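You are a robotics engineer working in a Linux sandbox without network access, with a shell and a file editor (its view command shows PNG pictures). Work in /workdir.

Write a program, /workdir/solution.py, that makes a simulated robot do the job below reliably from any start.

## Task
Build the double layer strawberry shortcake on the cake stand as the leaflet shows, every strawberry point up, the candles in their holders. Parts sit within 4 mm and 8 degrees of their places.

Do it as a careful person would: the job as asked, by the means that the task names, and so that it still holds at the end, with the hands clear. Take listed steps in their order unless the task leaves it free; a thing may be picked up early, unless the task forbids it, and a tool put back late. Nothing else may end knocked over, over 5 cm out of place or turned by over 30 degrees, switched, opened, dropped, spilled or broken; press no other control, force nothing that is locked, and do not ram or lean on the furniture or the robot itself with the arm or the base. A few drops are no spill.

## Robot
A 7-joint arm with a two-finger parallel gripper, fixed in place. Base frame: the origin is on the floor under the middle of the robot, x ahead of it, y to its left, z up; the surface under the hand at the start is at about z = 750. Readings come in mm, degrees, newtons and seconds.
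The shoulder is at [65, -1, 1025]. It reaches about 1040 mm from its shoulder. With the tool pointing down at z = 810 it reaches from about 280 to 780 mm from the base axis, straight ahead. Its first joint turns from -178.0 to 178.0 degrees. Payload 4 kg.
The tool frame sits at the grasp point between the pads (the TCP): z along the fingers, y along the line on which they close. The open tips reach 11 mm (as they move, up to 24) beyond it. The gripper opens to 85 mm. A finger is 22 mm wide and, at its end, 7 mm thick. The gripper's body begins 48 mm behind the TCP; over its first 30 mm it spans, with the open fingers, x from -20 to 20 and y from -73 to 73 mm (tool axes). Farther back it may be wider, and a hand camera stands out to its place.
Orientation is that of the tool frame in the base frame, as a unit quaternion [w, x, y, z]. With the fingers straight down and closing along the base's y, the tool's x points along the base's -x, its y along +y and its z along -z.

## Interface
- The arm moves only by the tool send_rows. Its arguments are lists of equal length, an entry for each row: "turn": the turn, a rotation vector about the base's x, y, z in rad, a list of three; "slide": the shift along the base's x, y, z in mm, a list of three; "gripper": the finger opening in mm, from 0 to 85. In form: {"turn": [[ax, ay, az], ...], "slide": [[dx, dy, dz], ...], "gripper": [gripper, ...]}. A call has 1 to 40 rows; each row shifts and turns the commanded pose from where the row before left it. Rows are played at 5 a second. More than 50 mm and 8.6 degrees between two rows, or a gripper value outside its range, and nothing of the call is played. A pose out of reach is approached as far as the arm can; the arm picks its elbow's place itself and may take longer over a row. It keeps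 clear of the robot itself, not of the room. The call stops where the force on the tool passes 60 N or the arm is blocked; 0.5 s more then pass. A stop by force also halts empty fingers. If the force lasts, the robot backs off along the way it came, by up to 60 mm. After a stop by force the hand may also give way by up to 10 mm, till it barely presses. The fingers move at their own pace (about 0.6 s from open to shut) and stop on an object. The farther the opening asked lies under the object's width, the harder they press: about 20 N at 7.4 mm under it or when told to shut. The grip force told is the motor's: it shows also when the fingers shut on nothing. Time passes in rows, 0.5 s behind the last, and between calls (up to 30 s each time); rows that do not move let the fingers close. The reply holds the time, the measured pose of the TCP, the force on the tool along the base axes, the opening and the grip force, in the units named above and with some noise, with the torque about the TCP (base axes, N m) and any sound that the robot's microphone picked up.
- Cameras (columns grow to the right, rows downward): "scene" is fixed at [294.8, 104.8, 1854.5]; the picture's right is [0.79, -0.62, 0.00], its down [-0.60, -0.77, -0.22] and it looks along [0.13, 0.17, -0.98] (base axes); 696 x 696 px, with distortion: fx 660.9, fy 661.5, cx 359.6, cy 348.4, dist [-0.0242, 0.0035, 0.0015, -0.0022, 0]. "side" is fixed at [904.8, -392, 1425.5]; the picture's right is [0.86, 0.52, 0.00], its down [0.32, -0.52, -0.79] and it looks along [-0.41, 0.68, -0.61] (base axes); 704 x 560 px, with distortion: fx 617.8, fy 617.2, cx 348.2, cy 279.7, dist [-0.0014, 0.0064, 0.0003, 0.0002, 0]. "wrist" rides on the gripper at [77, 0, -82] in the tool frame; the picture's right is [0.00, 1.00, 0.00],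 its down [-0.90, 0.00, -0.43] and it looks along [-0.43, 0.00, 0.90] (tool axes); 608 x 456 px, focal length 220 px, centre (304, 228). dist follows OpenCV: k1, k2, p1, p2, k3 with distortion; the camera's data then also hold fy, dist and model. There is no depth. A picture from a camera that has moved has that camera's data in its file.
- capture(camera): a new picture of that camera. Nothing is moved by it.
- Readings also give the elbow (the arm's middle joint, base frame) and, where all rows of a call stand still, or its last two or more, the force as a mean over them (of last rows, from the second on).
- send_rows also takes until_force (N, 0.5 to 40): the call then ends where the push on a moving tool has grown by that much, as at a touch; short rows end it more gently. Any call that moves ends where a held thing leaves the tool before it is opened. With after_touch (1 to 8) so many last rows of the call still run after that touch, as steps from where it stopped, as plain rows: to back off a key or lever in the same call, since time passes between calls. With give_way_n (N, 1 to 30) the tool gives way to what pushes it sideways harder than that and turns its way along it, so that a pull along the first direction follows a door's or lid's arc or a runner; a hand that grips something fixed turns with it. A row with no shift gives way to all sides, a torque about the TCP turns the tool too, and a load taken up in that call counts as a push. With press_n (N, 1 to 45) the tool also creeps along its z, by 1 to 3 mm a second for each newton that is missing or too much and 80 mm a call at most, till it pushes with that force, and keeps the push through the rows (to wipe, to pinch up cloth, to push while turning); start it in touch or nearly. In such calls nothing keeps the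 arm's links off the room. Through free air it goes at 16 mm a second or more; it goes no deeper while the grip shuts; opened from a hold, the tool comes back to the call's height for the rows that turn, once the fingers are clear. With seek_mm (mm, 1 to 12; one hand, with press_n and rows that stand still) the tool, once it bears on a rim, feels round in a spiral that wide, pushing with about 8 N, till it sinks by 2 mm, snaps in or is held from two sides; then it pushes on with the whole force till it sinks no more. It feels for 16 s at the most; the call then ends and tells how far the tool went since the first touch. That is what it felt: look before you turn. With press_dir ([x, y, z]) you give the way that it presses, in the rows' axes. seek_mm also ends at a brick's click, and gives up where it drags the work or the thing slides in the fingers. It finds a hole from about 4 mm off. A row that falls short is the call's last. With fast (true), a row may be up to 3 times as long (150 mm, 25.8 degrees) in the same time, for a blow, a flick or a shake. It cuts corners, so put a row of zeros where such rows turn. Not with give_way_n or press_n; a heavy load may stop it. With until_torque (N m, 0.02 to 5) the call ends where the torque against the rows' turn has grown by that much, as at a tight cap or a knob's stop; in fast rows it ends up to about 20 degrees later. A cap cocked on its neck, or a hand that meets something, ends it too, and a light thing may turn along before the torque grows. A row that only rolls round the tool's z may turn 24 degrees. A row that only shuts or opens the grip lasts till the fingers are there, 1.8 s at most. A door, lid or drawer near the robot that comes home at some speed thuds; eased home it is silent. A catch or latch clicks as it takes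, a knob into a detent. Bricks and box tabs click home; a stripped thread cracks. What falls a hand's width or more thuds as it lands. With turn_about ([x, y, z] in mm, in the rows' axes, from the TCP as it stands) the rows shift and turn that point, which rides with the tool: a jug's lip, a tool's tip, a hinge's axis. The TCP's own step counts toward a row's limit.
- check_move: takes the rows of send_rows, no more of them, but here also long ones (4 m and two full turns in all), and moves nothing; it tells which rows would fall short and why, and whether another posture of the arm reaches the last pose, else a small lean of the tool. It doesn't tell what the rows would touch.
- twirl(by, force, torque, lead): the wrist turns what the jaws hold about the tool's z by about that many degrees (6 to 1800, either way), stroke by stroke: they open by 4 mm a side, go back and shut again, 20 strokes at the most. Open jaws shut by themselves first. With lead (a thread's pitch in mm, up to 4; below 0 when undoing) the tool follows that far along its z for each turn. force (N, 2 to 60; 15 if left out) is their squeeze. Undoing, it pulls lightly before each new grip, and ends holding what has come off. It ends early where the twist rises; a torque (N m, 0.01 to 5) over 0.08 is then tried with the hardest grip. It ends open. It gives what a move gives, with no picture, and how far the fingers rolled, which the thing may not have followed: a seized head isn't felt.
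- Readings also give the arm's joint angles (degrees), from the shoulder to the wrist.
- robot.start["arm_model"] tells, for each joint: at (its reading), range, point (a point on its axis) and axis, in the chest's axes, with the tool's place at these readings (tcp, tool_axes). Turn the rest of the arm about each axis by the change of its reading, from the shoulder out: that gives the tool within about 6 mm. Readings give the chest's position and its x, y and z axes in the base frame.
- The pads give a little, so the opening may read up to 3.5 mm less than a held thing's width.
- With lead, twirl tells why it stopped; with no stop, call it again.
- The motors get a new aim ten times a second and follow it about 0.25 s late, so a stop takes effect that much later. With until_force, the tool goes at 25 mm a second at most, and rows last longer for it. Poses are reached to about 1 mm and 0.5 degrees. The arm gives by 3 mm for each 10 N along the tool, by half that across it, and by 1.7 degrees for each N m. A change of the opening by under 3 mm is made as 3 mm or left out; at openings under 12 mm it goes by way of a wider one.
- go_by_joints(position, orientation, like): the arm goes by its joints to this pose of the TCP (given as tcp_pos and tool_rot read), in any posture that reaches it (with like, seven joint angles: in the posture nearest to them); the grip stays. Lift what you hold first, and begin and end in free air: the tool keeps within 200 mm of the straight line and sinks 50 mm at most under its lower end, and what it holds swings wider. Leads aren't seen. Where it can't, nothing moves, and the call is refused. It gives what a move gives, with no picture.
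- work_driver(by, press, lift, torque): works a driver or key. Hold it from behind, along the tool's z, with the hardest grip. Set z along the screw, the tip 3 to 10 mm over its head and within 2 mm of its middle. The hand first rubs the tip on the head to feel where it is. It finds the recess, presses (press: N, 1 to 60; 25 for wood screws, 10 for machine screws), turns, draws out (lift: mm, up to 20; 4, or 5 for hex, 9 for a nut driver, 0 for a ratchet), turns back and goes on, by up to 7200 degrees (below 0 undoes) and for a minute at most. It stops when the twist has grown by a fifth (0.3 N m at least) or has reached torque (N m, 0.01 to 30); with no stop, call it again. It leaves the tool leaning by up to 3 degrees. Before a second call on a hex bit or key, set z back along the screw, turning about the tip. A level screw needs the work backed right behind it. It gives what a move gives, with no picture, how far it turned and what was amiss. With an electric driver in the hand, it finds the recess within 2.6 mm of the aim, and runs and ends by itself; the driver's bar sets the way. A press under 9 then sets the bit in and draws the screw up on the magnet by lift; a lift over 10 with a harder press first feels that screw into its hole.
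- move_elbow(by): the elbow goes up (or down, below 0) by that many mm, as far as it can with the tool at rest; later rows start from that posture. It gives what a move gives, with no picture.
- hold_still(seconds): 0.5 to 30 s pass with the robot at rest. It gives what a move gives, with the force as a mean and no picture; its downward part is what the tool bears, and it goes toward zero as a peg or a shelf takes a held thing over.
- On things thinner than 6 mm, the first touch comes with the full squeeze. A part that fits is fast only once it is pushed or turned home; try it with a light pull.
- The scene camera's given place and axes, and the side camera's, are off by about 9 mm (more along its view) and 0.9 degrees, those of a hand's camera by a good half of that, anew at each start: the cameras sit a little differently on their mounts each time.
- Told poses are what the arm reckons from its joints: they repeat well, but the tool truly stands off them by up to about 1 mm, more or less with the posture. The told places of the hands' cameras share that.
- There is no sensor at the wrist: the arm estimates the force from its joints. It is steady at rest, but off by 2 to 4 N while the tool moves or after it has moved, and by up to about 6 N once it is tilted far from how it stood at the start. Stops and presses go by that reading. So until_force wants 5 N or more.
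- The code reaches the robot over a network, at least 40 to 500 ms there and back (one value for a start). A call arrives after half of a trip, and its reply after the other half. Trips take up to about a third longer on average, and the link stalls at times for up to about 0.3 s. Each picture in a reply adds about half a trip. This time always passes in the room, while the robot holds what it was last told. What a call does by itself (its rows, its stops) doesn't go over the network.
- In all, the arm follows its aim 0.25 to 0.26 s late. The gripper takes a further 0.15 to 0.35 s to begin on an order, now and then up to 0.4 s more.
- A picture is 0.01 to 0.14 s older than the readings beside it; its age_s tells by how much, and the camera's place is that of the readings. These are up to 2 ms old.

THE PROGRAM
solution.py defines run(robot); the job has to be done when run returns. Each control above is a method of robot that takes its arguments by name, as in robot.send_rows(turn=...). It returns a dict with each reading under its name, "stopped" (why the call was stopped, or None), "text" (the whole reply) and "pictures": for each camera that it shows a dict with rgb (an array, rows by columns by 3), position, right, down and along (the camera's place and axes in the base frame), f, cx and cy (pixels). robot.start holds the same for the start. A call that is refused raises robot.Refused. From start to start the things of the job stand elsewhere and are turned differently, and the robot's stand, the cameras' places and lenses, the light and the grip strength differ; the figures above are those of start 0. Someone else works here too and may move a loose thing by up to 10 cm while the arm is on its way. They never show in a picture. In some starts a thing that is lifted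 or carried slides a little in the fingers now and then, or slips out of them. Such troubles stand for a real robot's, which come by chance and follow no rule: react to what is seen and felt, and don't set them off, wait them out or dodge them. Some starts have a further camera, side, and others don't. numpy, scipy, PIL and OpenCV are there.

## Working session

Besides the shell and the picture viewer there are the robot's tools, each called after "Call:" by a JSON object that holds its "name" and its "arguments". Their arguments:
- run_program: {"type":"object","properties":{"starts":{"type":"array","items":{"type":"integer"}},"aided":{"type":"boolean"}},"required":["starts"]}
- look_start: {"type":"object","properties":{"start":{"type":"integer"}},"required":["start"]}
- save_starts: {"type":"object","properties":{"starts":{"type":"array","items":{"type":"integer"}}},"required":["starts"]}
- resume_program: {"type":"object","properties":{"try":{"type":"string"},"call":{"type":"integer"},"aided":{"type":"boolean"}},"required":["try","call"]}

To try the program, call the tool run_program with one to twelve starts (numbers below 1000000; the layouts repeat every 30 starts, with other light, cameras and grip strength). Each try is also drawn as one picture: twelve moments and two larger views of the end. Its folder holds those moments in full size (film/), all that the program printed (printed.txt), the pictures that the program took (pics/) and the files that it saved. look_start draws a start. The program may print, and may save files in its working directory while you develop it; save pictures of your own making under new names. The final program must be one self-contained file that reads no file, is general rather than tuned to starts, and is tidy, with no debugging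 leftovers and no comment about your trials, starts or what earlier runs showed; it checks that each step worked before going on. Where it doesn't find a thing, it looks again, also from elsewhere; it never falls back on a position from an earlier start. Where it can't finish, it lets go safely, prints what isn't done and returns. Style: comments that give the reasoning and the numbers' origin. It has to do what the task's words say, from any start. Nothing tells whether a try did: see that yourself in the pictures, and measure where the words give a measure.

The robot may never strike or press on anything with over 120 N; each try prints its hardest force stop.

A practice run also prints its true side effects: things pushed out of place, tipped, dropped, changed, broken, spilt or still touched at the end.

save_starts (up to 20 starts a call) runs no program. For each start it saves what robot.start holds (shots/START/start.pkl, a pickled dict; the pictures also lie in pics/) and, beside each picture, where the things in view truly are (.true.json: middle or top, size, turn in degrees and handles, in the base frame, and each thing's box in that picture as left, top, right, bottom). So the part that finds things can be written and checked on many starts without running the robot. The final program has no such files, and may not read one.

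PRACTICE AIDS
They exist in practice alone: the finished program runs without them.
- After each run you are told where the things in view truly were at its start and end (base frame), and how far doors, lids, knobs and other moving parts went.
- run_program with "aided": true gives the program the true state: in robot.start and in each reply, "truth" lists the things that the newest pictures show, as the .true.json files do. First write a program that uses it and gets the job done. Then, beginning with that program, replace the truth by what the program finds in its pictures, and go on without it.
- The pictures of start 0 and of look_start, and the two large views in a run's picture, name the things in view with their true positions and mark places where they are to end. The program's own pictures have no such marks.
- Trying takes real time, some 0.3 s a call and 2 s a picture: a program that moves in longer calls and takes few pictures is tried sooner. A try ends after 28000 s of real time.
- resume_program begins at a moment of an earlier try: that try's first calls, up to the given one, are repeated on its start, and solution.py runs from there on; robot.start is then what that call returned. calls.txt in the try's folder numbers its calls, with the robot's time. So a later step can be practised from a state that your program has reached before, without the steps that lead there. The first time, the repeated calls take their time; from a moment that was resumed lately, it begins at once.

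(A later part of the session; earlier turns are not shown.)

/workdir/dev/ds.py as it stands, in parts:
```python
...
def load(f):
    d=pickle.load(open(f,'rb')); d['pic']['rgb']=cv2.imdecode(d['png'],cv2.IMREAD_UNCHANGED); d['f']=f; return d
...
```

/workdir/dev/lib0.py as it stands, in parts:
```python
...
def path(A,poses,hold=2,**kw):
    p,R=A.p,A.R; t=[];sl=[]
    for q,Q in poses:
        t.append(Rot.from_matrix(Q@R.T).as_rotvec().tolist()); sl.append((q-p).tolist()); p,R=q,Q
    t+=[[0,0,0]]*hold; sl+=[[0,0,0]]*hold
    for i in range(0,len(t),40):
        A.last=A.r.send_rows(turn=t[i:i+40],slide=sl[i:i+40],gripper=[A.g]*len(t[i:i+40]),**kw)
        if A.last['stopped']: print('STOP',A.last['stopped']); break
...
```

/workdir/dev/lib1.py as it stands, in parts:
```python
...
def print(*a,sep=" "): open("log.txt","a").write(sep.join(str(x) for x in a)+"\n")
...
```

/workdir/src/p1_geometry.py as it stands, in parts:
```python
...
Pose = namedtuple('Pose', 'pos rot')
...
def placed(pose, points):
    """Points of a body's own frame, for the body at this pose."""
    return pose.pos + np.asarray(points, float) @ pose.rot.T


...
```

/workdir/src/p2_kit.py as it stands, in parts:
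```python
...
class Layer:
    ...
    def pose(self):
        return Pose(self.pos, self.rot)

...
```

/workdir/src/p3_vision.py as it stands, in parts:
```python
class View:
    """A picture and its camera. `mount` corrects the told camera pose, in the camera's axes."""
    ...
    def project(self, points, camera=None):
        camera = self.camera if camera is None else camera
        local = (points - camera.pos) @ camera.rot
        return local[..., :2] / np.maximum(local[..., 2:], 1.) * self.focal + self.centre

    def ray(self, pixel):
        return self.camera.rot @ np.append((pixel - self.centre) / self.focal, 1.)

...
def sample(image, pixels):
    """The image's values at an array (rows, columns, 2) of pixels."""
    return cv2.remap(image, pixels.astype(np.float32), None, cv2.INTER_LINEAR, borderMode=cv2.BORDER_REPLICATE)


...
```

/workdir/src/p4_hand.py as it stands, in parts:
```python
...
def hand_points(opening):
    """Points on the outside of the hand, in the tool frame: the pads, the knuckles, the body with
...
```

```bash
cd /workdir && cat src/p6*.py; cat mk.sh; cat dev/sub.py
```

```text
# ---------------------------------------------------------------------------------------------
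# The job
# ---------------------------------------------------------------------------------------------

BERRY_GRIP = 31.     # the TCP above a berry's base: the tips end under its widest part, and just above a ring
CANDLE_GRIP = 56.    # the TCP above a candle's foot
HANG = 48.           # so steeply the top layer hangs when its weight is right under the pinched holder


def rolled(layer, holder, radius, angle):
    """A layer that is tipped up by this holder, about a line `radius` behind the middle of its underside."""
    azimuth = yaw_of(layer) + azimuth_of(holder)
    return turned(layer, spin(flat(azimuth - 90), angle), layer.pos - flat(azimuth, radius) - LAYER_THICKNESS * UP)


def misfit(layer, goal):
    """How far the worst of the berries' places is off because the layer is. It counts toward their 4 mm."""
    return max(apart(placed(layer, place), placed(goal, place)) for place in layer.places)


def plan_nudges(layer, goal):
    """One or two pushes, as (knob, shift of the layer's middle), that bring the layer to the goal.
    A flat thing that is pushed slowly moves along the force, and turns by lever times shift over
    the square of its friction radius."""
    radius = layer.friction_radius
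    wanted = np.append((goal.pos - layer.pos)[:2], radius * np.radians(wrap(yaw_of(goal) - yaw_of(layer))))
    plans = []
    for chosen in itertools.chain(itertools.combinations(layer.knobs, 1), itertools.combinations(layer.knobs, 2)):
        effect = np.hstack([[[1, 0], [0, 1], np.cross(UP, layer.rot @ knob)[:2] / radius] for knob in chosen])
        pushes = np.linalg.lstsq(effect, wanted, rcond=None)[0]
        # What is left over, plus the errors that the pushes bring in: 0.5 mm each and a tenth of their length.
        error = np.linalg.norm(effect @ pushes - wanted) + .5 * len(chosen) + .1 * np.linalg.norm(pushes)
        plans.append((error, [(knob, at(push, 0)) for knob, push in zip(chosen, pushes.reshape(-1, 2))]))
    return min(plans, key=lambda plan: plan[0])[1]


def righting_lean(in_hand):
    """The lean of the tool at which a held thing is upright."""
    return np.degrees(np.arctan2(in_hand.rot[0, 2], -in_hand.rot[2, 2]))


def holding(in_hand, foot, rot):
    """The tool pose with these axes that puts a held thing's foot at `foot`."""
    return Pose(foot - rot @ in_hand.pos, rot)


class Job(Bench):

    # ----- the layers -----

    def goal_of(self, layer, z):
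        """The leaflet shows the cake square to the row in which the kit is laid out. Of the turns
        that look like that, the layer gets the smallest."""
        return standing(at(self.stand.pos, z), yaw_of(layer) + wrap(self.heading - yaw_of(layer), layer.period))

    def nudge(self, layer, knob, push):
        """Pushes a peak or a holder with the inside of one open finger; a pinch would squash the layer out of true."""
        hand = self.hand
        spot, along = placed(layer, knob), push / np.linalg.norm(push)
        astride = Pose(spot + (TIP + layer.knob_height) * UP, pointing(facing(azimuth_of(push) + 90, spot)))
        self.travel(shifted(astride, 30 * UP), layer.knob_width + 12)
        hand.move(astride, 60.)
        turn = np.degrees(np.cross(spot - layer.pos, push)[2] / layer.friction_radius ** 2)
        layer.note(standing(layer.pos + push, yaw_of(layer) + turn))
        # Finger, arm and cream give by 2.4 mm together before the layer starts to slide.
        touch = shifted(astride, ((hand.width - layer.knob_width) / 2 + 2.4) * along)
        hand.follow(line(astride, touch, 15.) + line(touch, shifted(touch, placed(layer, knob) - spot), 8.))
        hand.move(shifted(hand.pose, -3 * along), 30.)
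        hand.rise(25)

    def centre(self, layer, z):
        """Nudges a layer that lies at this height, on the stand or on the cake, into its place. Returns that place."""
        for slack in (1.2, 1.2, 1.4, 1.6, 1.8, 2., 2.4, 2.8, 3.2, 3.6):
            view = self.find_layer(layer, z)
            layer.deform(strain_of(view, layer))   # anew each time, as the sponge slowly recovers
            layer.note(fit([view], layer.shape, layer.pose, (0, 1, 5), (3, 2))[0])
            goal = self.goal_of(layer, z)
            if misfit(layer, goal) < slack:
                return goal
            for knob, push in plan_nudges(layer, goal):
                self.nudge(layer, knob, push)
        raise Trouble('a layer could not be centred')

    def draw_bottom(self, z):
        """The layer is too wide for the fingers and too soft to be held out by its edge. So one cream
        peak is pinched and raised just over the stand's rim, and the layer is drawn along by it."""
        hand, layer, goal = self.hand, self.bottom, self.goal_of(self.bottom, z)
        lead = azimuth_of(goal.pos - layer.pos) - (yaw_of(layer) + yaw_of(goal)) / 2
        peak = min(PEAKS, key=lambda peak: abs(wrap(azimuth_of(peak) - lead)))
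        azimuth = facing(yaw_of(layer) + azimuth_of(peak), placed(layer, peak))
        grasp = Pose(peak + (TIP + 2.3) * UP, pointing(azimuth - yaw_of(layer)))   # in the layer's frame
        self.approach(layer, shifted(chain(layer, grasp), 50 * UP), 40.)
        start, end = chain(layer, grasp), chain(goal, grasp)
        layer.touched = True
        hand.move(start, 60.)
        # The peak gives slowly, so the fingers first just touch it. The second opening gives 6 to 9 N, which
        # holds it; at 3 to 6 N a strong gripper hunts, and its jerks bruise the cream (measured from 16 to 35 N).
        for opening in (25.5, 19):
            hand.grip(opening, 8)
        hand.carry()
        raised = max(start.pos[2], end.pos[2]) + 8
        with contextlib.suppress(Dropped):
            hand.move(Pose(at(start.pos, raised), start.rot), 20.)
            # Drawn faster than about 25 mm/s, the layer takes the loose tin along.
            hand.move(Pose(at(end.pos, raised), end.rot), 22.)
            hand.move(shifted(end, UP), 20.)
        left = chain(hand.pose, inverse(grasp))
        layer.note(standing(at(left.pos, layer.pos[2]), yaw_of(left)))
        hand.release(40)
        hand.rise(45)

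    def place_bottom(self):
        layer = self.bottom
        in_dish, on_tin = (self.board + height + LAYER_THICKNESS for height in (DISH_HEIGHT, TIN_HEIGHT))
        for _ in range(4):
            self.draw_bottom(in_dish)
            self.find_stand()
            # Within 25 mm of the middle it has come off the rim.
            self.find_layer(layer, in_dish if apart(layer.pos, self.stand.pos) < 25 else on_tin)
            if apart(layer.pos, self.stand.pos) < 25:
                goal = self.centre(layer, in_dish)
                # The berries are aimed halfway between their places on the layer and those over the stand.
                middle = chain(inverse(layer), between(layer, goal, .5))
                layer.places = [placed(middle, gap) for gap in GAPS]
                return
        raise Trouble('the bottom layer could not be drawn onto the stand')

    def pinch_holder(self, holder, firmer):
        """The holders are all that the top layer can be taken by. A pinch of 6 to 8 N carries its
        4.7 N and hardly marks it; the openings that give it were measured with grippers of 16 to 34 N.
        Returns the tool's pose in the layer's frame."""
        hand, layer = self.hand, self.top
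        # Leaning by 11 degrees keeps the far layer in reach; the lower corners of the tips just clear it.
        # The pads sit 1 mm inward, the way in which the holder creeps between them.
        rot = pointing(azimuth_of(holder), 11)
        grasp = Pose(holder - flat(azimuth_of(holder)) + 3.7 * UP - TIP * rot[:, 2], rot)
        view = self.approach(layer, shifted(chain(layer, grasp), 25 * UP), 26.)
        layer.note(fit_holders(view, layer))
        layer.touched = True
        hand.move(chain(layer, grasp), 50.)
        hand.settle(chain(layer, grasp))
        for less in (0, .35, .7, 1.05):
            hand.grip(np.interp(self.strength, (16, 26), (10.8, 11.5)) - firmer - less, 1)
            hand.wait(.5)   # the first squeeze is twice as hard, till the sponge has given way
            if hand.squeeze > 6.3:
                hand.carry()
                return grasp
            hand.release(26)
            hand.wait(1.5)
        raise Trouble('the top layer could not be gripped')

    def carry_top(self, z, firmer):
        """One holder cannot hold the layer level. So it is rolled up over the edge of its tin till it
        hangs, carried that way, and rolled down again from the two farthest peaks. The holder creeps
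        out of the pads by up to 1 mm a second, so all this is one brisk move."""
        hand, layer = self.hand, self.top
        holder = max(HOLDERS, key=lambda holder: apart(placed(layer, holder), np.zeros(2)))
        grasp = self.pinch_holder(holder, firmer)
        goal = self.goal_of(layer, z)
        outward = flat(yaw_of(layer) + azimuth_of(holder))
        edge = TIN_RADIUS + (layer.pos - layer.tin) @ outward if layer.pos[2] > layer.tin[2] + 20 else LAYER_RADIUS
        # It rises off the edge in the last third of the roll, when it nearly hangs.
        up = [shifted(rolled(layer, holder, edge, HANG * s), (min(1, 4 * s) + 10 * max(0, 3 * s - 2) ** 2) * UP) for s in ease(10)]
        down = [shifted(rolled(goal, holder, 83., HANG * (1 - s)), (5 - 4.5 * s) * UP) for s in np.append(0, ease(11))]
        up, down = ([chain(pose, grasp) for pose in poses] for poses in (up, down))
        with contextlib.suppress(Dropped):
            hand.follow(up + hop(up[-1], down[0]) + down[1:])
        left = chain(hand.pose, inverse(grasp))
        layer.note(standing(at(left.pos, z if apart(left.pos, goal.pos) < 150 else layer.pos[2]), yaw_of(left)))
        hand.release(26)
        hand.wait(1.5)
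        hand.move(backed(hand.pose, 30), 60.)

    def place_top(self):
        layer = self.top
        on_cake = self.bottom.pos[2] + PEAK_HEIGHT + LAYER_THICKNESS
        for attempt in range(4):
            self.carry_top(on_cake, .2 * attempt)
            if layer.pos[2] == on_cake:
                self.fixed['berry'] = []   # the lower ones are out of view now
                self.centre(layer, on_cake)
                return
            # It slipped out early, and lies on its tin again or on the board.
            self.find_layer(layer, layer.tin[2] + LAYER_THICKNESS, self.board + LAYER_THICKNESS)
        raise Trouble('the top layer could not be carried onto the cake')

    # ----- taking up berries and candles -----

    def clearest(self, poses, opening, approach):
        """The first of the tool poses at which the hand is clear of everything, there and `approach` mm
        back along the fingers; else the nearest to that. None if even that is far from clear."""
        poses = [pose for pose in poses if in_reach(pose) and in_reach(backed(pose, approach))]
        rooms = []
        for pose in poses:
            rooms.append(self.headroom([pose, backed(pose, approach)], hand_points(opening), 1.5).min())
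            if rooms[-1] > .5:
                return pose
        return poses[np.argmax(rooms)] if rooms and max(rooms) > -3 else None

    def shows_held(self, in_hand):
        """A berry is gripped too lightly for the force to tell whether it is still there."""
        expected = chain(self.hand.pose, in_hand)
        seen, share = fit([self.look()], BERRY, expected, (0, 1, 2), (10, 5, 2))
        return share > .45 and np.linalg.norm(seen.pos - expected.pos) < 9

    def take_berry(self, berry, grasp):
        """Returns the berry's pose in the tool frame. The fingers stop about 0.6 mm short of their order,
        so its very width gives about 1 N, ten times its weight. Told 1 mm less at once, they now and
        then jerk and dent it; so the order falls in small steps, each from a wider opening."""
        hand = self.hand
        width = np.ptp(placed(berry, BERRY[0].cloud) @ grasp.rot[:, 1])
        # One that does not stand on the board has little room round it. It may also lean, and is then wider than it seems.
        awkward = berry.pos[2] > self.board + 2
        if not hand.move(grasp, 90., **{'until_force': 6} if awkward else {}):
            hand.move(backed(grasp, 60))
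            raise Dropped('a finger met something beside the berry')
        hand.settle(grasp)
        wider = (-1., -.4) if awkward else ()
        for less in (*wider, .1, .3, .5, .8, 1.1, 1.5, 1.9, 2.3, 2.8):
            hand.grip(width - less, 1)
            if hand.mean_squeeze(2) > .55:
                in_hand = chain(inverse(hand.pose), berry)
                hand.carry(placed(in_hand, BERRY[0].cloud), lambda: self.shows_held(in_hand))
                return in_hand
            hand.grip(width + 6, 1)
        hand.move(backed(grasp, 60))
        raise Dropped('there was no berry between the fingers')

    def take_candle(self, candle, grasp):
        """Returns the candle's pose in the tool frame. Wax takes the full grip."""
        hand = self.hand
        hand.move(grasp, 70.)
        hand.settle(grasp)
        hand.grip(0, 5)
        if not hand.holds():
            hand.release(26)
            hand.move(backed(grasp, 60))
            raise Dropped('there was no candle between the fingers')
        in_hand = chain(inverse(hand.pose), candle)
        hand.carry(placed(in_hand, CANDLE[0].cloud))
        return in_hand

    def put_on_tin(self, shape, in_hand):
        """Sets the held thing down on the free tin: upright if it is a berry and leaning the hand can
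        right it, else lying so that it can be taken the right way round. The tin's height leaves
        room for a hand that leans by 80 degrees, and a berry rights itself from 20."""
        hand, tin = self.hand, self.bottom.tin
        lean = righting_lean(in_hand)
        if shape is BERRY and -45 < lean < 150:   # a hand that leans backward is only in reach if it is turned aside
            rot = pointing(azimuth_of(tin) + 110 * (lean < 0), np.clip(lean, -25, 80))
        else:
            rot = pointing(azimuth_of(tin) + 90)
        pose = Pose(tin + 150 * UP - rot @ hand.load.mean(axis=0), rot)
        pose = shifted(pose, (1 - self.headroom([pose], np.vstack([hand_points(hand.width), hand.load]), 0.)[0]) * UP)
        self.travel(shifted(pose, 25 * UP))
        hand.move(pose, 30.)
        hand.release(hand.width + 12)
        hand.move(backed(pose, 45), 60.)
        self.look_down(tin)

    # ----- the berries -----

    def berry_grasp(self, berry, azimuth, leans):
        """The fingers take the berry 14 mm above its base, by the azimuth nearest to the given one that has room."""
        rots = [pointing(azimuth + turn + back, lean) for turn in sorted(range(-90, 90, 15), key=abs) for back in (0, 180) for lean in leans]
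        return self.clearest([Pose(placed(berry, 14 * UP) - (BERRY_GRIP - 14) * rot[:, 2], rot) for rot in rots], 40., 25.)

    def recover_berry(self):
        """Finds a berry that fell or was moved and makes it the next to be taken, standing it up if need be."""
        for _ in range(6):
            berry = self.find_stray(BERRIES)
            if berry is None:
                return
            if tilt_of(berry) < 12:
                foot = placed(berry, 13 * UP) - 13 * UP
                if self.berry_grasp(standing(foot), azimuth_of(foot), (0,)) is not None:
                    self.loose['berry'].insert(0, foot)
                    return
            # With the camera on the side of the point, leaning the hand outward turns the point up.
            grasp = self.berry_grasp(berry, azimuth_of(berry.rot[:, 2]), (-20, 0, 25) if tilt_of(berry) > 60 else (0, 25, -20))
            if grasp is None:
                raise Trouble('a fallen berry lies where the fingers have no room')
            try:
                self.travel(backed(grasp, 50), 40.)
                self.hand.move(backed(grasp, 30))
                in_hand = self.take_berry(berry, grasp)
                self.hand.move(backed(grasp, 25), 60.)
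                self.put_on_tin(BERRY, in_hand)
            except Trouble:
                if self.hand.confirm:   # only empty fingers can try again
                    raise
                self.look_down(berry.pos, 150.)

    def pick_berry(self, twist):
        """Takes the next standing berry. Returns its pose in the tool frame."""
        loose = self.loose['berry']
        if not loose:
            self.recover_berry()
        if not loose:
            raise Trouble('no loose berry was found')
        berry = standing(loose.pop(0))
        grasp = self.berry_grasp(berry, azimuth_of(berry.pos) + twist, (0,))
        if grasp is None:
            raise Dropped('the berry cannot be taken from above')
        self.travel(shifted(grasp, 60 * UP), 40.)
        seen, share = fit([self.look()], BERRY, berry, (0, 1))
        if share < .55 or apart(seen.pos, berry.pos) > 4:
            raise Dropped('the berry is no longer where it was')
        in_hand = self.take_berry(seen, shifted(grasp, seen.pos - berry.pos))
        self.hand.rise(25)
        return in_hand

    def place_berry(self, layer, place):
        """Returns where the berry then stands."""
        hand = self.hand
        goal = placed(layer, place)
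        # Between peaks and next to holders, the fingers have room on the line through the cake's middle.
        rot = pointing(facing(azimuth_of(goal - layer.pos) + 90, goal))
        in_hand = self.pick_berry(twist_of(Pose(goal, rot)))
        view = self.approach(layer, holding(in_hand, goal + 40 * UP, rot))
        goal, expected = placed(layer, place), chain(hand.pose, in_hand)
        berry, share = fit([view], BERRY, expected, (0, 1), (10, 5, 2))
        if apart(berry.pos, expected.pos) > 1.3:   # it slid, and its size in the picture has to tell how far down
            berry, share = fit([view], BERRY, berry, (0, 1, 2), (4, 2, 2))
        if share < .45 or np.linalg.norm(berry.pos - expected.pos) > 12:
            hand.forget()
            raise Dropped('the berry is not in the fingers')
        down = shifted(hand.pose, goal - berry.pos)
        hand.move(shifted(down, 9 * UP), 50.)
        hand.settle(shifted(down, 9 * UP))
        hand.move(shifted(down, .5 * UP), 30.)
        hand.release(37)
        hand.rise(45)
        berry, share = fit([self.look()], BERRY, standing(goal), (0, 1))
        if share < .55:
            raise Dropped('the berry does not stand in its place')
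        return berry.pos

    def fill(self, layer, place):
        """A berry that stands too far off is taken up and set down again. It has 1.8 mm of play in a
        ring; with the layer's own error that keeps it well within 4 mm. The slack grows with each try."""
        slack = 1.8
        for _ in range(10):
            try:
                foot = self.place_berry(layer, place)
            except Dropped:
                self.recover_berry()
                continue
            if apart(foot, placed(layer, place)) < slack:
                self.fixed['berry'].append(foot)
                return
            self.loose['berry'].insert(0, foot)
            slack = min(slack + .4, 3.)
        raise Trouble('a berry could not be placed')

    def check_berries(self, layer):
        """Looks at all places at once. Returns those that hold no standing berry."""
        view = self.approach(layer, camera_at(layer.pos + 230 * UP, azimuth_of(layer.pos), 8.), 85.)
        self.fixed['berry'], empty = [], []
        for place in layer.places:
            berry, share = fit([view], BERRY, standing(placed(layer, place)), (0, 1), (4, 2))
            if share > .55 and apart(berry.pos, placed(layer, place)) < 3:
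                self.fixed['berry'].append(berry.pos)
            else:
                empty.append(place)
        return empty

    def lay_berries(self, layer, empty):
        for _ in range(4):
            for place in empty:
                self.fill(layer, place)
            empty = self.check_berries(layer)
            if not empty:
                return
            for _ in empty:
                self.recover_berry()
        raise Trouble('not all berries stayed in their places')

    # ----- the candles -----

    def pick_lying_candle(self, candle):
        """Takes it across, as deep as there is room, with the camera on the side of the wick where the
        last joint allows. Returns its pose in the tool frame."""
        azimuth = azimuth_of(candle.rot[:, 2])
        rots = [pointing(azimuth + back, lean) for back in (0, 180) for lean in (0, -20, 20)]
        grasp = self.clearest([Pose(placed(candle, station * UP) - (TIP - depth) * rot[:, 2], rot) for rot in rots
                               for station in (52, 58, 46, 40) for depth in (8, 5, 3)], 18., 25.)
        if grasp is None:
            raise Trouble('a fallen candle lies where the fingers have no room')
        self.travel(backed(grasp, 50), 18.)
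        self.hand.move(backed(grasp, 30))
        in_hand = self.take_candle(candle, grasp)
        self.hand.move(backed(grasp, 25), 60.)
        return in_hand

    def pick_candle(self, lost):
        """Takes the next candle; one that was lost goes first. Returns its pose in the tool frame."""
        loose = self.loose['candle']
        for _ in range(4 * (lost or not loose)):
            candle = self.find_stray(CANDLES)
            if candle is None:
                break
            if min(tilt_of(candle), 180 - tilt_of(candle)) < 15:   # it is back in a socket, or in a holder
                middle = placed(candle, 34 * UP)
                on_cake = apart(middle, self.top.pos) < LAYER_RADIUS
                loose.insert(0, at(middle, self.top.pos[2] + HOLDER_HEIGHT - SOCKET_DEPTH if on_cake else self.board + CANDLE_FOOT))
                break
            in_hand = self.pick_lying_candle(candle)
            if -25 < righting_lean(in_hand) < 115:
                return in_hand
            self.put_on_tin(CANDLE, in_hand)
        if not loose:
            raise Trouble('no loose candle was found')
        candle = standing(loose.pop(0))
        # Turned as it will be over the cake, the hand errs alike at both ends of the way.
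        # Other turns and leans are for a candle that stands close to the cake.
        rots = [pointing(azimuth_of(self.top.pos) + turn, lean) for lean in (0, 20, 35) for turn in sorted(range(-120, 121, 30), key=abs)]
        grasp = self.clearest([Pose(candle.pos + CANDLE_GRIP * UP, rot) for rot in rots], 22., 25.)
        if grasp is None:
            raise Trouble('a candle stands where the fingers have no room')
        self.travel(shifted(grasp, 55 * UP), 22.)
        seen, share = fit([self.look()], CANDLE_TOP, candle, (0, 1), (10, 4, 2))
        if share < .55:
            raise Dropped('the candle is no longer where it was')
        in_hand = self.take_candle(seen, shifted(grasp, seen.pos - candle.pos))
        self.hand.rise(30, 50.)
        return in_hand

    def feel_candle(self, in_hand):
        """A picture cannot tell a candle that slid down from one that swung. Touching the tin with its
        foot gives the height, and then the picture gives the rest. Returns its pose in the tool frame."""
        hand, tin = self.hand, self.bottom.tin
        rot = pointing(azimuth_of(tin), righting_lean(in_hand))
        self.travel(holding(in_hand, tin + 15 * UP, rot))
        if hand.move(holding(in_hand, tin - 12 * UP, rot), 8., until_force=6):
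            raise Trouble('the held candle did not touch the tin')
        candle = chain(hand.pose, in_hand)
        in_hand = chain(inverse(hand.pose), Pose(at(candle.pos, tin[2]), candle.rot))
        hand.rise(20)
        view = self.look()
        candle, _ = fit([view], CANDLE_END, chain(hand.pose, in_hand), (0, 1), (14, 6, 2))
        candle, _ = fit([view], CANDLE, candle, (0, 1, 3, 4), (14, 6, 2))
        return chain(inverse(hand.pose), candle)

    def insert_candle(self, in_hand, holder):
        hand = self.hand
        seat = holder + (HOLDER_HEIGHT - SOCKET_DEPTH) * UP
        for _ in range(4):
            rots = [pointing(azimuth_of(self.top.pos) + turn, righting_lean(in_hand)) for turn in (0, 25, -25, 50, -50)]
            home = self.clearest([holding(in_hand, placed(self.top, seat), rot) for rot in rots], 18., 0.)
            if home is None:
                raise Trouble('there is no room for the hand at a holder')
            view = self.approach(self.top, shifted(home, 28 * UP))
            expected = chain(hand.pose, in_hand)
            candle, share = fit([view], CANDLE_END, expected, (0, 1), (12, 5, 2))
            if share > .45 and apart(candle.pos, expected.pos) < 1.5:
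                # Candle and holders are measured in one picture, so that the arm's and the camera's errors cancel.
                # Seen against the holder, the foot seems 1 mm nearer to the camera than it is (measured).
                foot = placed(fit_holders(view, self.top), seat)
                home = shifted(hand.pose, foot - candle.pos + flat(azimuth_of(view.camera.pos - foot)))
                hand.move(shifted(home, (SOCKET_DEPTH + 3) * UP), 50.)
                hand.settle(shifted(home, (SOCKET_DEPTH + 3) * UP))
                hand.move(home, 12., until_force=7)
                if hand.pose.pos[2] < home.pos[2] + 2:
                    hand.release(18)
                    hand.move(backed(hand.pose, 55), 80.)
                    return foot
                hand.rise(20)
            in_hand = self.feel_candle(in_hand)
        raise Trouble('a candle would not go into its holder')

    def seated(self, view, foot):
        candle, share = fit([view], CANDLE_TOP, standing(foot), (0, 1), (4, 2))
        return share > .5 and apart(candle.pos, foot) < 2.5

    def place_candle(self, holder):
        for attempt in range(6):
            try:
                foot = self.insert_candle(self.pick_candle(lost=attempt > 0), holder)
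            except Dropped:
                continue
            if self.seated(self.look(), foot):
                self.fixed['candle'].append(foot)
                return
        raise Trouble('a candle could not be placed')

    def place_candles(self):
        # The farthest holder first: then the hand and its camera have the others to themselves.
        for holder in sorted(self.top.knobs, key=lambda holder: -apart(placed(self.top, holder), np.zeros(2))):
            self.place_candle(holder)

    def check_cake(self):
        """Whatever the last steps may have knocked is put right."""
        self.lay_berries(self.top, [])
        view = self.look_down(self.top.pos + 70 * self.behind, 230., 0.)
        if not all(self.seated(view, foot) for foot in self.fixed['candle']):
            raise Trouble('a candle does not stand in its holder')

    # ----- all of it -----

    def let_go(self):
        """Sets down what is still held where it is, and takes the hand away."""
        hand = self.hand
        hand.forget()
        if hand.holds():
            hand.move(Pose(at(hand.pose.pos, self.board + TIP), hand.pose.rot), 15., until_force=5)
            hand.release(min(hand.width + 12, 85))
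        self.withdraw()


def run(robot):
    job = Job(robot)
    steps = [('finding the parts', job.survey),
             ('the bottom layer', job.place_bottom),
             ('the eight lower berries', lambda: job.lay_berries(job.bottom, job.bottom.places)),
             ('the top layer', job.place_top),
             ('the six upper berries', lambda: job.lay_berries(job.top, job.top.places)),
             ('the candles', job.place_candles),
             ('the last check', job.check_cake)]
    for k, (_, step) in enumerate(steps):
        try:
            step()
        except (Trouble, robot.Refused) as trouble:
            print(f'Stopped, as {trouble}. Not done:', ', '.join(name for name, _ in steps[k:]))
            break
    else:
        print('The cake is built.')
    try:
        job.let_go()
    except (Trouble, robot.Refused) as trouble:
        print(f'The hand could not be taken away, as {trouble}.')
#!/bin/bash
# ./mk.sh [dev [experiment]]
cd /workdir; cat src/p[0-9]_*.py > solution.py
if [ -n "$1" ]; then cat dev/wrap.py >> solution.py; fi
if [ -n "$2" ]; then cat dev/$2.py >> solution.py; fi
python -c "import ast;exec(open('solution.py').read())"
def sub(path,a,b):
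    path='/workdir/src/'+{'1':'p1_geometry','2':'p2_kit','3':'p3_vision','4':'p4_hand','5':'p5_bench','6':'p6_job'}[path]+'.py' if len(path)==1 else path
    s=open(path).read(); assert s.count(a)==1,(path,a,s.count(a)); open(path,'w').write(s.replace(a,b))
```

```bash
cd /workdir && ls runs/071_start30/ | head -40; sed -n 1,30p dev/s3.py; cat dev/g12.py; cat dev/wrap.py
```

```text
001_overview.pkl
002_feel_height.pkl
003_calibrate_camera.pkl
004_calibrate_camera.pkl
005_calibrate_camera.pkl
006_calibrate_camera.pkl
007_calibrate_camera.pkl
008_calibrate_camera.pkl
009_find_layer.pkl
010_find_stand.pkl
011_find_layer.pkl
012_experiment.pkl
013_experiment.pkl
014_find_layer.pkl
015_experiment.pkl
016_find_layer.pkl
017_experiment.pkl
calls.txt
film
film.png
hand_side_40.pk
hand_side_8.pk
hand_side_85.pk
log.txt
pics
printed.txt
solution.py
import sys,pickle,glob
exec(''.join(open(f).read() for f in sorted(glob.glob('/workdir/src/p[0-9]_*.py'))))
BOTTOM,TOP=BottomLayer.shape,TopLayer.shape
np.set_printoptions(precision=1,suppress=True,linewidth=200)
def V(f):
    d=pickle.load(open(f,'rb')); p=dict(d['pic']); p['rgb']=cv2.imdecode(d['png'],1); return View(p,d['mount']),d
if __name__=='__main__':
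  for ns,spot in (((59,60,61),(193,458,775)),((64,65,66),(193,458,775)),((69,70,71),(362,574,801))):
    views=[V(glob.glob(f'runs/044_start3/{n:03d}_*.pkl')[0])[0] for n in ns]
    patches=[min(blobs(red_mask(v),25),key=lambda p:apart(v.on_level(p.mean(0),spot[2]),spot)) for v in views]
    middle=crossing(views,patches); print(ns,middle)
    for axis in [UP,-UP]+[flat(a) for a in range(0,360,45)]:
        p,s=fit(views,BERRY,pointed(middle-13*axis,axis),range(5),(5,3,2,2)); print('  ',axis,p.pos,p.rot[:,2]*100,round(s,2))

def experiment(robot):
    job=Job(robot); hand=job.hand; job.survey()
    LOG('strength',job.strength)
    def series(order,plan):
        o=[]
        for rows in plan:
            if rows: r=robot.r.send_rows(turn=[[0.,0.,0.]]*rows,slide=[[0.,0.,0.]]*rows,gripper=[order]*rows)
            else: r=robot.r.hold_still(seconds=.5)
            hand.readings=robot.state=r
            o.append(f"{r['width']}/{r['grip_force']}"+(f"(STOP {r['stopped'][11:18]})" if r['stopped'] else ''))
        hand.opening=order
        return ' '.join(o)
    candle=standing(job.loose['candle'][1]); grasp=Pose(candle.pos+CANDLE_GRIP*UP,pointing(azimuth_of(candle.pos)))
    job.travel(shifted(grasp,55*UP),22.); seen,_=fit([job.look()],CANDLE_TOP,candle,(0,1),(10,4,2)); grasp=shifted(grasp,seen.pos-candle.pos)
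    hand.move(grasp,70.); hand.settle(grasp)
    for order in (7.2,6.8,6.4,6.4,6.0,5.6,5.0,4.0):
        LOG('trial candle',order,series(order,(1,0,0,0,30,0))); hand.grip(20,3)
    hand.rise(60)
    # side view of the hand
    for opening in (8.,40.,85.):
        job.travel(Pose(np.array([620.,60.,1040.]),pointing(-58.)),opening); hand.grip(opening,4)
        for cam in ('side',):
            if cam in robot.start['pictures']:
                r=robot.r.capture(camera=cam); pickle.dump(dict(pic=r['pictures'][cam],pose=tuple(hand.pose),width=hand.width),open(f'hand_{cam}_{int(opening)}.pk','wb'))
    layer=job.top
    for k,order in enumerate((11.9,11.5,11.2,11.5,11.9,11.2)):
        holder=HOLDERS[k%3]; az=azimuth_of(holder); az=facing(az+yaw_of(layer),layer.pos)-yaw_of(layer)
        rot=pointing(az,11 if k%3==np.argmax([apart(placed(layer,h),np.zeros(2)) for h in HOLDERS]) else 0)
        grasp=Pose(holder+3.7*UP-TIP*rot[:,2],rot)
        view=job.approach(layer,shifted(chain(layer,grasp),25*UP),26.); layer.note(fit_holders(view,layer))
        hand.move(chain(layer,grasp),50.); hand.settle(chain(layer,grasp))
        o=series(order,(1,0,0,0,0,20,20)); hand.release(26); hand.wait(1.5); hand.move(backed(hand.pose,30),60.)
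        view=job.find_layer(layer,layer.pos[2])
        LOG('trial holder',order,o,f'sq {100*(3-np.trace(_so(view,layer))):.1f}')


# ---- development wrapper ----
import pickle, sys, traceback
np.set_printoptions(precision=1,suppress=True,linewidth=200)
def LOG(*a): open('log.txt','a').write(' '.join(str(x) for x in a)+'\n')
def caller():
    f=sys._getframe(2)
    while f and (f.f_code.co_name in ('look','look_down','approach','follow','move','travel','rise','settle','grip','release','wait','mean_squeeze','w','<listcomp>','swing','lookouts','<lambda>','<genexpr>','wrapped') ): f=f.f_back
    return f.f_code.co_name
class Proxy:
    def __init__(s,robot): s.r=robot; s.start=robot.start; s.Refused=robot.Refused; s.n=0; s.state=robot.start; s.truth=robot.start.get('truth',[]); s.calls=0
    def capture(s,camera):
        r=s.r.capture(camera=camera); s.n+=1; s.calls+=1; pic=dict(r['pictures'][camera]); pic['rgb']=None; tag=caller(); s.truth=r.get('truth',[])
        pickle.dump(dict(pic=pic,truth=s.truth,mount=JOB.mount,board=JOB.board,state={k:v for k,v in s.state.items() if k not in('pictures','truth','arm_model')},png=cv2.imencode('.png',r['pictures'][camera]['rgb'])[1]),open(f'{s.n:03d}_{tag}.pkl','wb'))
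        LOG(f"#{s.n} c{s.calls} t{s.state['time']:.0f} {tag}",s.state['tcp_pos'],f"w{s.state['width']}/{s.state['grip_force']}",'F',s.state['force'])
        return r
    def __getattr__(s,n):
        def call(**k):
            s.calls+=1; r=getattr(s.r,n)(**k)
            if 'tcp_pos' in r: s.state=r
            if r.get('stopped'): LOG('  STOP',caller(),r['stopped'][:60],r['tcp_pos'],r['width'],r['grip_force'])
            elif n=='hold_still' or n=='send_rows' and not np.any(k['slide']): LOG('  grip',caller(),round(k.get('gripper',[-1])[0],1),f"-> {r['width']}/{r['grip_force']}",'Fz',r['force'][2])
            return r
        return call
_fit=fit; DEPTH=[0]
def fit(views,shape,pose,free,*a,**k):
    p,s=_fit(views,shape,pose,free,*a,**k); who=sys._getframe(1).f_code.co_name
    name={id(v):n for n,v in globals().items() if n in('STAND','BOTTOM','TOP','BERRY','CANDLE','CANDLE_END','CANDLE_TOP')}.get(id(shape),'BOTTOM' if len(shape)==9 else 'TOP')
    if who=='fit_layer': who='find_layer' if sys._getframe(3).f_code.co_name!='approach' else 'approach'
    if who not in ('calibrate','fit_layer') and not who.startswith('<'):
        key={'STAND':'stand','BOTTOM':'bottom','TOP':'top','BERRY':'straw'}.get(name,'?'); c=p.pos+p.rot[:,2]*{'STAND':15,'BOTTOM':-3.5,'TOP':-12,'BERRY':15}.get(name,0)
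        T=[t for t in PROXY.truth if key in t['name']]; o=''
        if T:
            t=min(T,key=lambda t:np.linalg.norm(c-t['centre'])); o=f"| vs truth {c-t['centre']} tilt {t['tilt']}"+(f" yaw {t['yaw']}" if key in('top','bottom') else '')
        LOG(f'    fit {who} {name}',p.pos,'moved',p.pos-pose.pos,f'yaw {yaw_of(p):.1f} tilt {tilt_of(p):.1f} share {s:.2f}',o)
    return p,s
_fl=fit_layer
def fit_layer(*a):
    r=_fl(*a); LOG(f'    lead {r[1]:.1f} off {apart(r[0].pos,a[1].pos):.1f}'); return r
_so=strain_of
def strain_of(*a):
    r=_so(*a); LOG(f'    strain {type(a[1]).__name__} {100*(3-np.trace(r)):.1f}'); return r
_init=Job.__init__
BOTTOM,TOP=BottomLayer.shape,TopLayer.shape
def init(self,robot):
    global JOB; JOB=self; _init(self,robot)
Job.__init__=init
def traced(name):
    f=getattr(Job,name)
    def wrapped(self,*a,**k):
        if name in SAVE: pickle.dump({k:(tuple(v) if isinstance(v,Pose) else [v.pos,v.rot,v.tin,v.touched,v.places,v.knobs,[p.cloud for p in v.shape]] if isinstance(v,Layer) else v) for k,v in vars(self).items() if k not in('robot','hand')}|{'opening':self.hand.opening},open(f'state_{PROXY.calls:03d}_{name}.pk','wb'))
        LOG('>',name,f"c{PROXY.calls} t{PROXY.state['time']:.0f}",*((a[0].rot@a[1],a[2]) if name=='nudge' else ()))
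        try: r=f(self,*a,**k)
        except Trouble as e: LOG('  RAISE',name,repr(e)); raise
        if name=='nudge': r=a[0]
        if name in('nudge','inspect','feel_candle') and r is not None: LOG('  =',name,r.pos,f'yaw {yaw_of(r):.1f} axis',r.rot[:,2]*100,[(t['centre'],t['yaw'],t['tilt']) for t in PROXY.truth if np.linalg.norm(t['centre']-r.pos)<25])
        if name=='place_berry': LOG('  = error',round(apart(r,placed(*a)),2))
        if name=='survey': LOG('  mount',self.mount,'board',round(self.board,1),'strength',self.strength,len(self.loose['berry']),np.array(self.loose['candle']).tolist())
        return r
    setattr(Job,name,wrapped)
SAVE=('place_bottom','place_top','place_candle','fill')
for n in SAVE+('survey','place_berry','recover_berry','nudge','inspect','put_on_tin','feel_candle','pick_lying_candle','insert_candle','check_berries','pinch_holder','check_cake'):
    if hasattr(Job,n): traced(n)
def restore(job,path):
    d=pickle.load(open(path,'rb')); job.hand.opening=d.pop('opening')
    for k,v in d.items():
        if k in('top','bottom'): L=getattr(job,k); L.pos,L.rot,L.tin,L.touched=v[:4]; len(v)>4 and vars(L).update(places=v[4],knobs=v[5],shape=[Part(c,p.contrast) for c,p in zip(v[6],L.shape)])
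        else: setattr(job,k,Pose(*v) if isinstance(v,tuple) else v)
_run=run
def run(robot):
    global PROXY; PROXY=Proxy(robot)
    try: (globals().get('experiment') or _run)(PROXY)
    except Exception: LOG(traceback.format_exc()); raise
```

```bash
cd /workdir && cat > dev/h1.py <<'E'
exec(open('dev/s3.py').read().split("if __name__")[0])
from PIL import Image
import os
tiles=[]
for st in (30,40,43,100):
  row=[]
  for o in (8,40,85):
    f=f'runs/071_start{st}/hand_side_{o}.pk'
    if not os.path.exists(f): continue
    d=pickle.load(open(f,'rb')); v=View(d['pic']); pose=Pose(*d['pose'])
    print(st,o,d['width'],pose.pos,v.camera.pos,(v.camera.pos-pose.pos)@pose.rot)
    # rectify onto the tool's y-z plane at x=0
    ys=np.arange(-100,100,.5); zs=np.arange(-130,40,.5)
    g=np.array([[(0,y,z) for y in ys] for z in zs],float)
    im=sample(d['pic']['rgb'].astype(np.float32),v.project(placed(pose,g))).clip(0,255).astype(np.uint8).copy()
    for p in hand_points(d['width']):
        q=v.project(placed(pose,p)); r=v.ray(q); t=((pose.pos-v.camera.pos)@pose.rot[:,0])/(r@pose.rot[:,0]); l=(v.camera.pos+t*r-pose.pos)@pose.rot
        cv2.circle(im,(int((l[1]+100)*2),int((l[2]+130)*2)),1,(255,0,0),-1)
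    row.append(im)
  if row: tiles.append(np.hstack(row))
Image.fromarray(np.vstack(tiles[:3])).save('/tmp/h1.png')
E
python dev/h1.py
```

```text
30 8 7.6 [ 620.    59.5 1039.7] [-256.2  319.9 1552.2] [-682.6  606.4 -514.3]
30 40 39.6 [ 620.1   60.6 1040.9] [-256.2  319.9 1552.2] [-681.7  607.1 -513.1]
30 85 85.1 [ 619.9   59.8 1039.5] [-256.2  319.9 1552.2] [-682.3  606.5 -514.5]
40 8 7.7 [ 619.4   60.2 1040.4] [ 618.3 -774.8 1642.6] [ 707.5  443.4 -602.2]
40 40 39.7 [ 620.8   59.5 1040.4] [ 618.3 -774.8 1642.6] [ 706.2  444.3 -602.2]
40 85 85.1 [ 619.7   60.4 1039.5] [ 618.3 -774.8 1642.6] [ 707.5  443.8 -603.1]
43 8 7.2 [ 619.9   60.2 1040. ] [-491.6  453.2 1793. ] [-921.5  733.3 -754.9]
43 40 40.3 [ 619.9   60.2 1040. ] [-491.6  453.2 1793. ] [-922.9  734.  -752.6]
43 85 85.1 [ 619.9   59.7 1039.7] [-491.6  453.2 1793. ] [-921.7  736.1 -752.5]
100 8 7.6 [ 619.9   61.  1039.8] [ 940.4 -590.5 1752. ] [ 721.2   76.7 -713. ]
100 40 40.3 [ 620.4   60.  1040.9] [ 940.4 -590.5 1752. ] [ 720.7   70.2 -711.9]
100 85 85.3 [ 619.9   59.4 1039.8] [ 940.4 -590.5 1752. ] [ 720.5   69.4 -713. ]
```

View /tmp/h1.png

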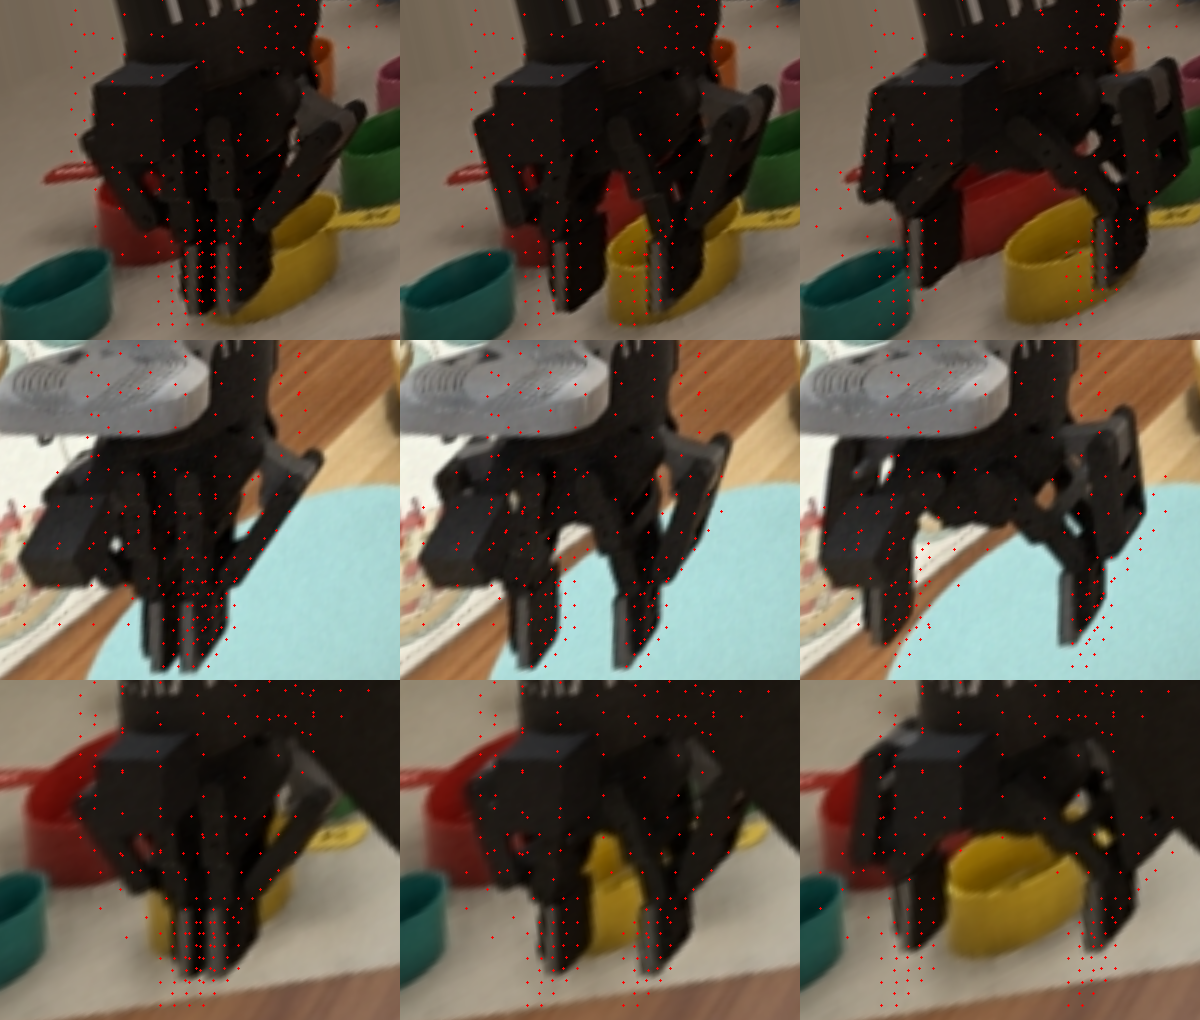

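```bash
cd /workdir && cat dev/k13.py; python dev/k13.py runs/06[0-9]_* runs/070_* 2>&1 | cut -c1-200
```

```text
exec(open('dev/s3.py').read().split("if __name__")[0])
import re
R=[]
for r in sys.argv[1:]:
    log=open(r+'/log.txt').read()
    if '> place_top' not in log: continue
    st=float(re.findall(r'strength (\S+)',log)[0]); log=log.split('> place_top')[1].split('> fill')[0]
    g=re.findall(r'grip pinch_holder (\S+) -> (\S+) .*\n  grip pinch_holder -1 -> (\S+)',log); o=' '.join(f'{a}>{b},{c}' for a,b,c in g if float(a)<20)
    ms=list(re.finditer(r'#(\d+) .*find_layer.*\n.*TOP \[(.*?)\].*?yaw (\S+)',log)); sq=[]
    for m in ms[:1]+ms[-1:]:
        v,d=V(glob.glob(f'{r}/{int(m[1]):03d}_*.pkl')[0]); L=TopLayer(); L.note(standing(list(map(float,m[2].split())),float(m[3]))); sq.append(f'{100*(3-np.trace(strain_of(v,L))):.1f}')
    R.append((st,f"{r[5:]} {o} | sq {' '.join(sq)} | "+' '.join(re.findall(r'STOP carry_top stopped in row (\d+)',log))))
for s,o in sorted(R): print(s,o)
16.1 065_start34 10.6>14.9/8.9,13.5/7.1 | sq 0.0 0.0 | 
16.1 067_start34 10.8>14.9/9.2,13.5/6.7 | sq 0.0 0.0 | 
17.1 070_start107 10.9>14.8/8.4,14.0/6.2 10.5>14.8/9.7,13.6/7.0 | sq 0.0 0.0 | 
17.2 066_start65 10.9>14.8/9.2,13.5/7.2 | sq 0.0 0.0 | 
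17.3 065_start37 10.6>14.9/12.2,13.2/9.0 | sq 0.0 0.0 | 
18.5 065_start47 10.6>14.4/13.7,12.8/7.7 | sq 0.0 0.0 | 
18.9 065_start42 10.6>14.0/14.2,12.4/10.1 | sq 1.2 1.1 | 
20.2 066_start71 11.1>14.8/9.2,13.6/7.1 | sq 0.0 0.0 | 
20.4 065_start35 10.6>14.0/14.0,12.3/9.0 | sq 1.3 1.2 | 
20.6 067_start35 11.2>14.4/13.7,12.7/7.7 | sq 0.0 0.0 | 
21.0 067_start42 11.2>14.0/14.1,12.9/7.7 | sq 0.0 0.0 | 
21.6 065_start36 10.8>13.9/16.0,12.9/9.3 | sq 5.1 4.6 | 
21.6 070_start100 11.2>14.7/9.7,13.7/6.8 | sq 1.8 5.5 | 21
21.7 066_start36 11.3>14.3/16.5,12.9/7.5 | sq 1.3 1.0 | 
22.3 065_start41 10.9>14.4/11.4,13.2/8.5 | sq 1.7 2.0 | 
22.8 066_start33 11.3>14.4/15.5,12.8/8.6 | sq 0.0 0.0 | 
22.9 070_start79 11.3>14.7/10.3,13.6/7.1 | sq 0.0 0.0 | 
23.1 066_start46 11.4>14.7/9.9,13.6/6.6 | sq 0.0 0.0 | 
23.2 065_start39 11.0>14.5/11.8,13.1/7.2 | sq 0.0 0.0 | 
23.3 065_start38 11.0>14.5/13.7,13.3/8.8 | sq 0.1 0.3 | 
23.3 067_start38 11.4>14.5/13.4,13.3/9.0 | sq 0.0 0.0 | 
23.5 066_start32 11.4>14.4/12.3,13.2/8.7 | sq 0.0 0.0 | 
23.7 067_start33 11.4>14.4/15.4,12.8/8.0 | sq 0.0 0.0 | 
26.1 067_start44 11.6>14.5/14.6,13.2/9.4 | sq 0.0 0.2 | 
26.3 065_start44 11.3>14.5/18.6,12.9/9.3 | sq 0.0 0.0 | 
26.4 066_start43 11.6>13.7/13.2,12.5/9.0 | sq 2.2 2.4 | 
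26.5 070_start91 11.5>13.6/16.1,12.2/9.6 | sq 0.0 0.0 | 
26.6 067_start43 11.6>14.4/14.0,12.9/9.1 11.4>14.1/12.6,12.9/8.4 | sq 0.0 2.5 | 14 23
26.6 070_start43 11.5>14.4/14.3,12.9/9.3 | sq 4.2 4.0 | 30
27.0 067_start49 11.6>14.1/19.2,12.7/9.5 | sq 0.4 0.4 | 
29.2 066_start49 11.6>12.7/8.8,12.3/7.7 | sq 0.9 0.7 | 
30.4 066_start75 11.6>13.5/19.4,12.9/7.3 | sq 0.0 0.0 | 
30.4 070_start96 11.5>14.4/11.8,13.3/6.9 | sq 0.0 0.0 | 
31.6 065_start31 11.5>13.9/12.4,13.3/7.8 | sq 0.0 0.0 | 
31.8 067_start75 11.6>12.9/9.8,12.5/8.3 | sq 0.5 0.7 | 
32.8 065_start45 11.5>14.4/17.3,12.3/6.8 | sq 0.0 0.0 | 
32.8 070_start40 11.5>14.1/17.4,12.5/12.1 | sq 1.3 1.4 | 39
32.8 070_start45 11.5>14.1/17.2,12.9/6.1 11.2>14.1/16.1,12.3/10.5 | sq 3.0 3.1 | 
33.2 070_start104 11.5>12.9/9.2,12.3/7.7 | sq 0.1 0.1 | 
34.4 070_start30 11.5>13.9/18.0,12.9/7.3 | sq 0.0 0.0 | 
34.5 066_start30 11.6>13.9/17.3,12.9/6.0 11.2>14.5/18.3,12.9/10.6 | sq 4.3 4.9 | 30
34.7 067_start30 11.6>13.9/16.4,12.9/6.1 11.2>13.9/15.9,12.5/10.1 | sq 3.6 3.6 | 31
35.1 066_start48 11.6>14.0/11.7,13.3/7.4 | sq 0.0 0.0 | 
35.1 070_start48 11.5>14.4/14.2,13.3/8.8 | sq 0.0 0.0 | 
35.4 070_start75 11.5>13.9/19.1,12.5/11.9 | sq 1.1 1.2 | 
```

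```bash
cd /workdir && grep -h "trial holder\|strength" runs/071_*/log.txt | grep -v mount | cut -c1-200; cat dev/c1.py
```

```text
strength 21.6
trial holder 11.9 14.7/8.4 14.1/5.7 13.7/4.5 13.2/4.5 13.2/3.6 13.2/4.3 13.2/3.7 sq 0.0
trial holder 11.5 14.5/7.6 13.7/6.2 13.2/4.4 13.2/4.2 13.2/4.3 12.8/3.2 12.8/3.4 sq 0.0
trial holder 11.2 11.1/0.1 11.1/0.1 11.1/0.0 11.1/0.0 11.1/0.0 11.1/0.1 11.1/0.0 sq 0.0
trial holder 11.5 14.7/8.1 14.1/5.7 13.7/5.3 13.7/4.5 13.7/4.4 13.2/4.6 13.2/3.4 sq 0.0
trial holder 11.9 14.5/5.8 14.1/4.5 13.7/4.0 13.7/4.4 13.7/3.6 13.2/3.1 13.2/2.8 sq 0.1
trial holder 11.2 10.5/0.0 10.5/0.0 10.5/0.0 10.5/0.1 10.7/0.0 10.7/0.0 10.7/0.0 sq 0.0
strength 34.5
trial holder 11.9 14.5/13.4 13.2/8.1 12.9/6.5 12.9/6.2 12.9/6.3 12.9/6.4 12.9/6.5 sq 0.0
trial holder 11.5 14.5/14.5 13.2/9.3 12.5/7.2 12.5/6.3 12.5/6.8 12.5/5.8 12.5/6.4 sq 0.0
strength 33.5
trial holder 11.9 14.1/15.5 12.8/5.5 12.8/5.9 12.8/6.3 12.8/5.8 12.8/5.8 12.8/5.3 sq 0.0
trial holder 11.5 14.4/15.1 12.8/8.8 12.5/6.5 12.5/6.7 12.5/6.7 12.5/6.1 12.5/6.4 sq 0.0
trial holder 11.2 11.2/0.8 11.2/0.2 10.9/0.3 10.9/0.2 10.9/0.3 10.9/0.3 10.9/0.5 sq 0.0
trial holder 11.5 14.4/13.5 12.8/8.8 12.8/7.7 12.5/7.5 12.5/7.5 12.5/6.8 12.5/7.0 sq 0.8
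trial holder 11.9 14.4/14.2 12.8/7.6 12.8/6.5 12.8/5.8 12.5/5.6 12.5/5.1 12.5/5.2 sq 0.9
trial holder 11.2 11.5/0.4 11.5/0.9 11.5/0.6 11.5/0.5 11.5/0.4 11.5/0.1 11.5/0.1 sq 0.9
strength 25.5
trial holder 11.9 14.4/14.7 12.9/5.8 12.9/5.9 12.9/6.1 12.9/6.1 12.9/6.0 12.9/5.6 sq 0.1
trial holder 11.5 14.1/12.7 12.9/8.4 12.5/7.3 12.5/6.5 12.5/7.0 12.5/6.6 12.2/6.4 sq 0.0
trial holder 11.2 11.8/0.9 11.0/1.4 11.0/0.6 11.0/1.0 11.0/1.0 11.0/0.0 11.0/0.5 sq 0.0
trial holder 11.5 13.7/13.2 12.5/5.8 12.5/6.0 12.5/5.4 12.5/5.8 12.5/5.8 12.5/5.6 sq 2.3
exec(open('dev/s3.py').read().split("if __name__")[0])
import types
class R: 
    start={'tcp_pos':[0,0,0],'tool_rot':[0,0,1,0]}
exec('def restore'+open('dev/wrap.py').read().split('def restore')[1].split('_run=run')[0])
job=Job(R())
f=sorted(glob.glob('runs/067_start75/state_*place_candle.pk'))[-1]
restore(job,f)
print(f,job.stand.pos,job.top.pos,job.loose,job.fixed['candle'],job.heading)
c=job.loose['candle'][0]
print(apart(c,job.top.pos),azimuth_of(job.top.pos-c),azimuth_of(job.top.pos))
for lean in (0,-10,-20,10,20,30):
    o=[]
    for turn in range(-150,151,15):
        rot=pointing(azimuth_of(job.top.pos)+turn,lean)
        p=Pose(c+CANDLE_GRIP*UP,rot)
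        o.append(f"{job.headroom([p,backed(p,25)],hand_points(22.),1.5).min():.0f}" if in_reach(p) else '-')
    print(lean,' '.join(o))
```

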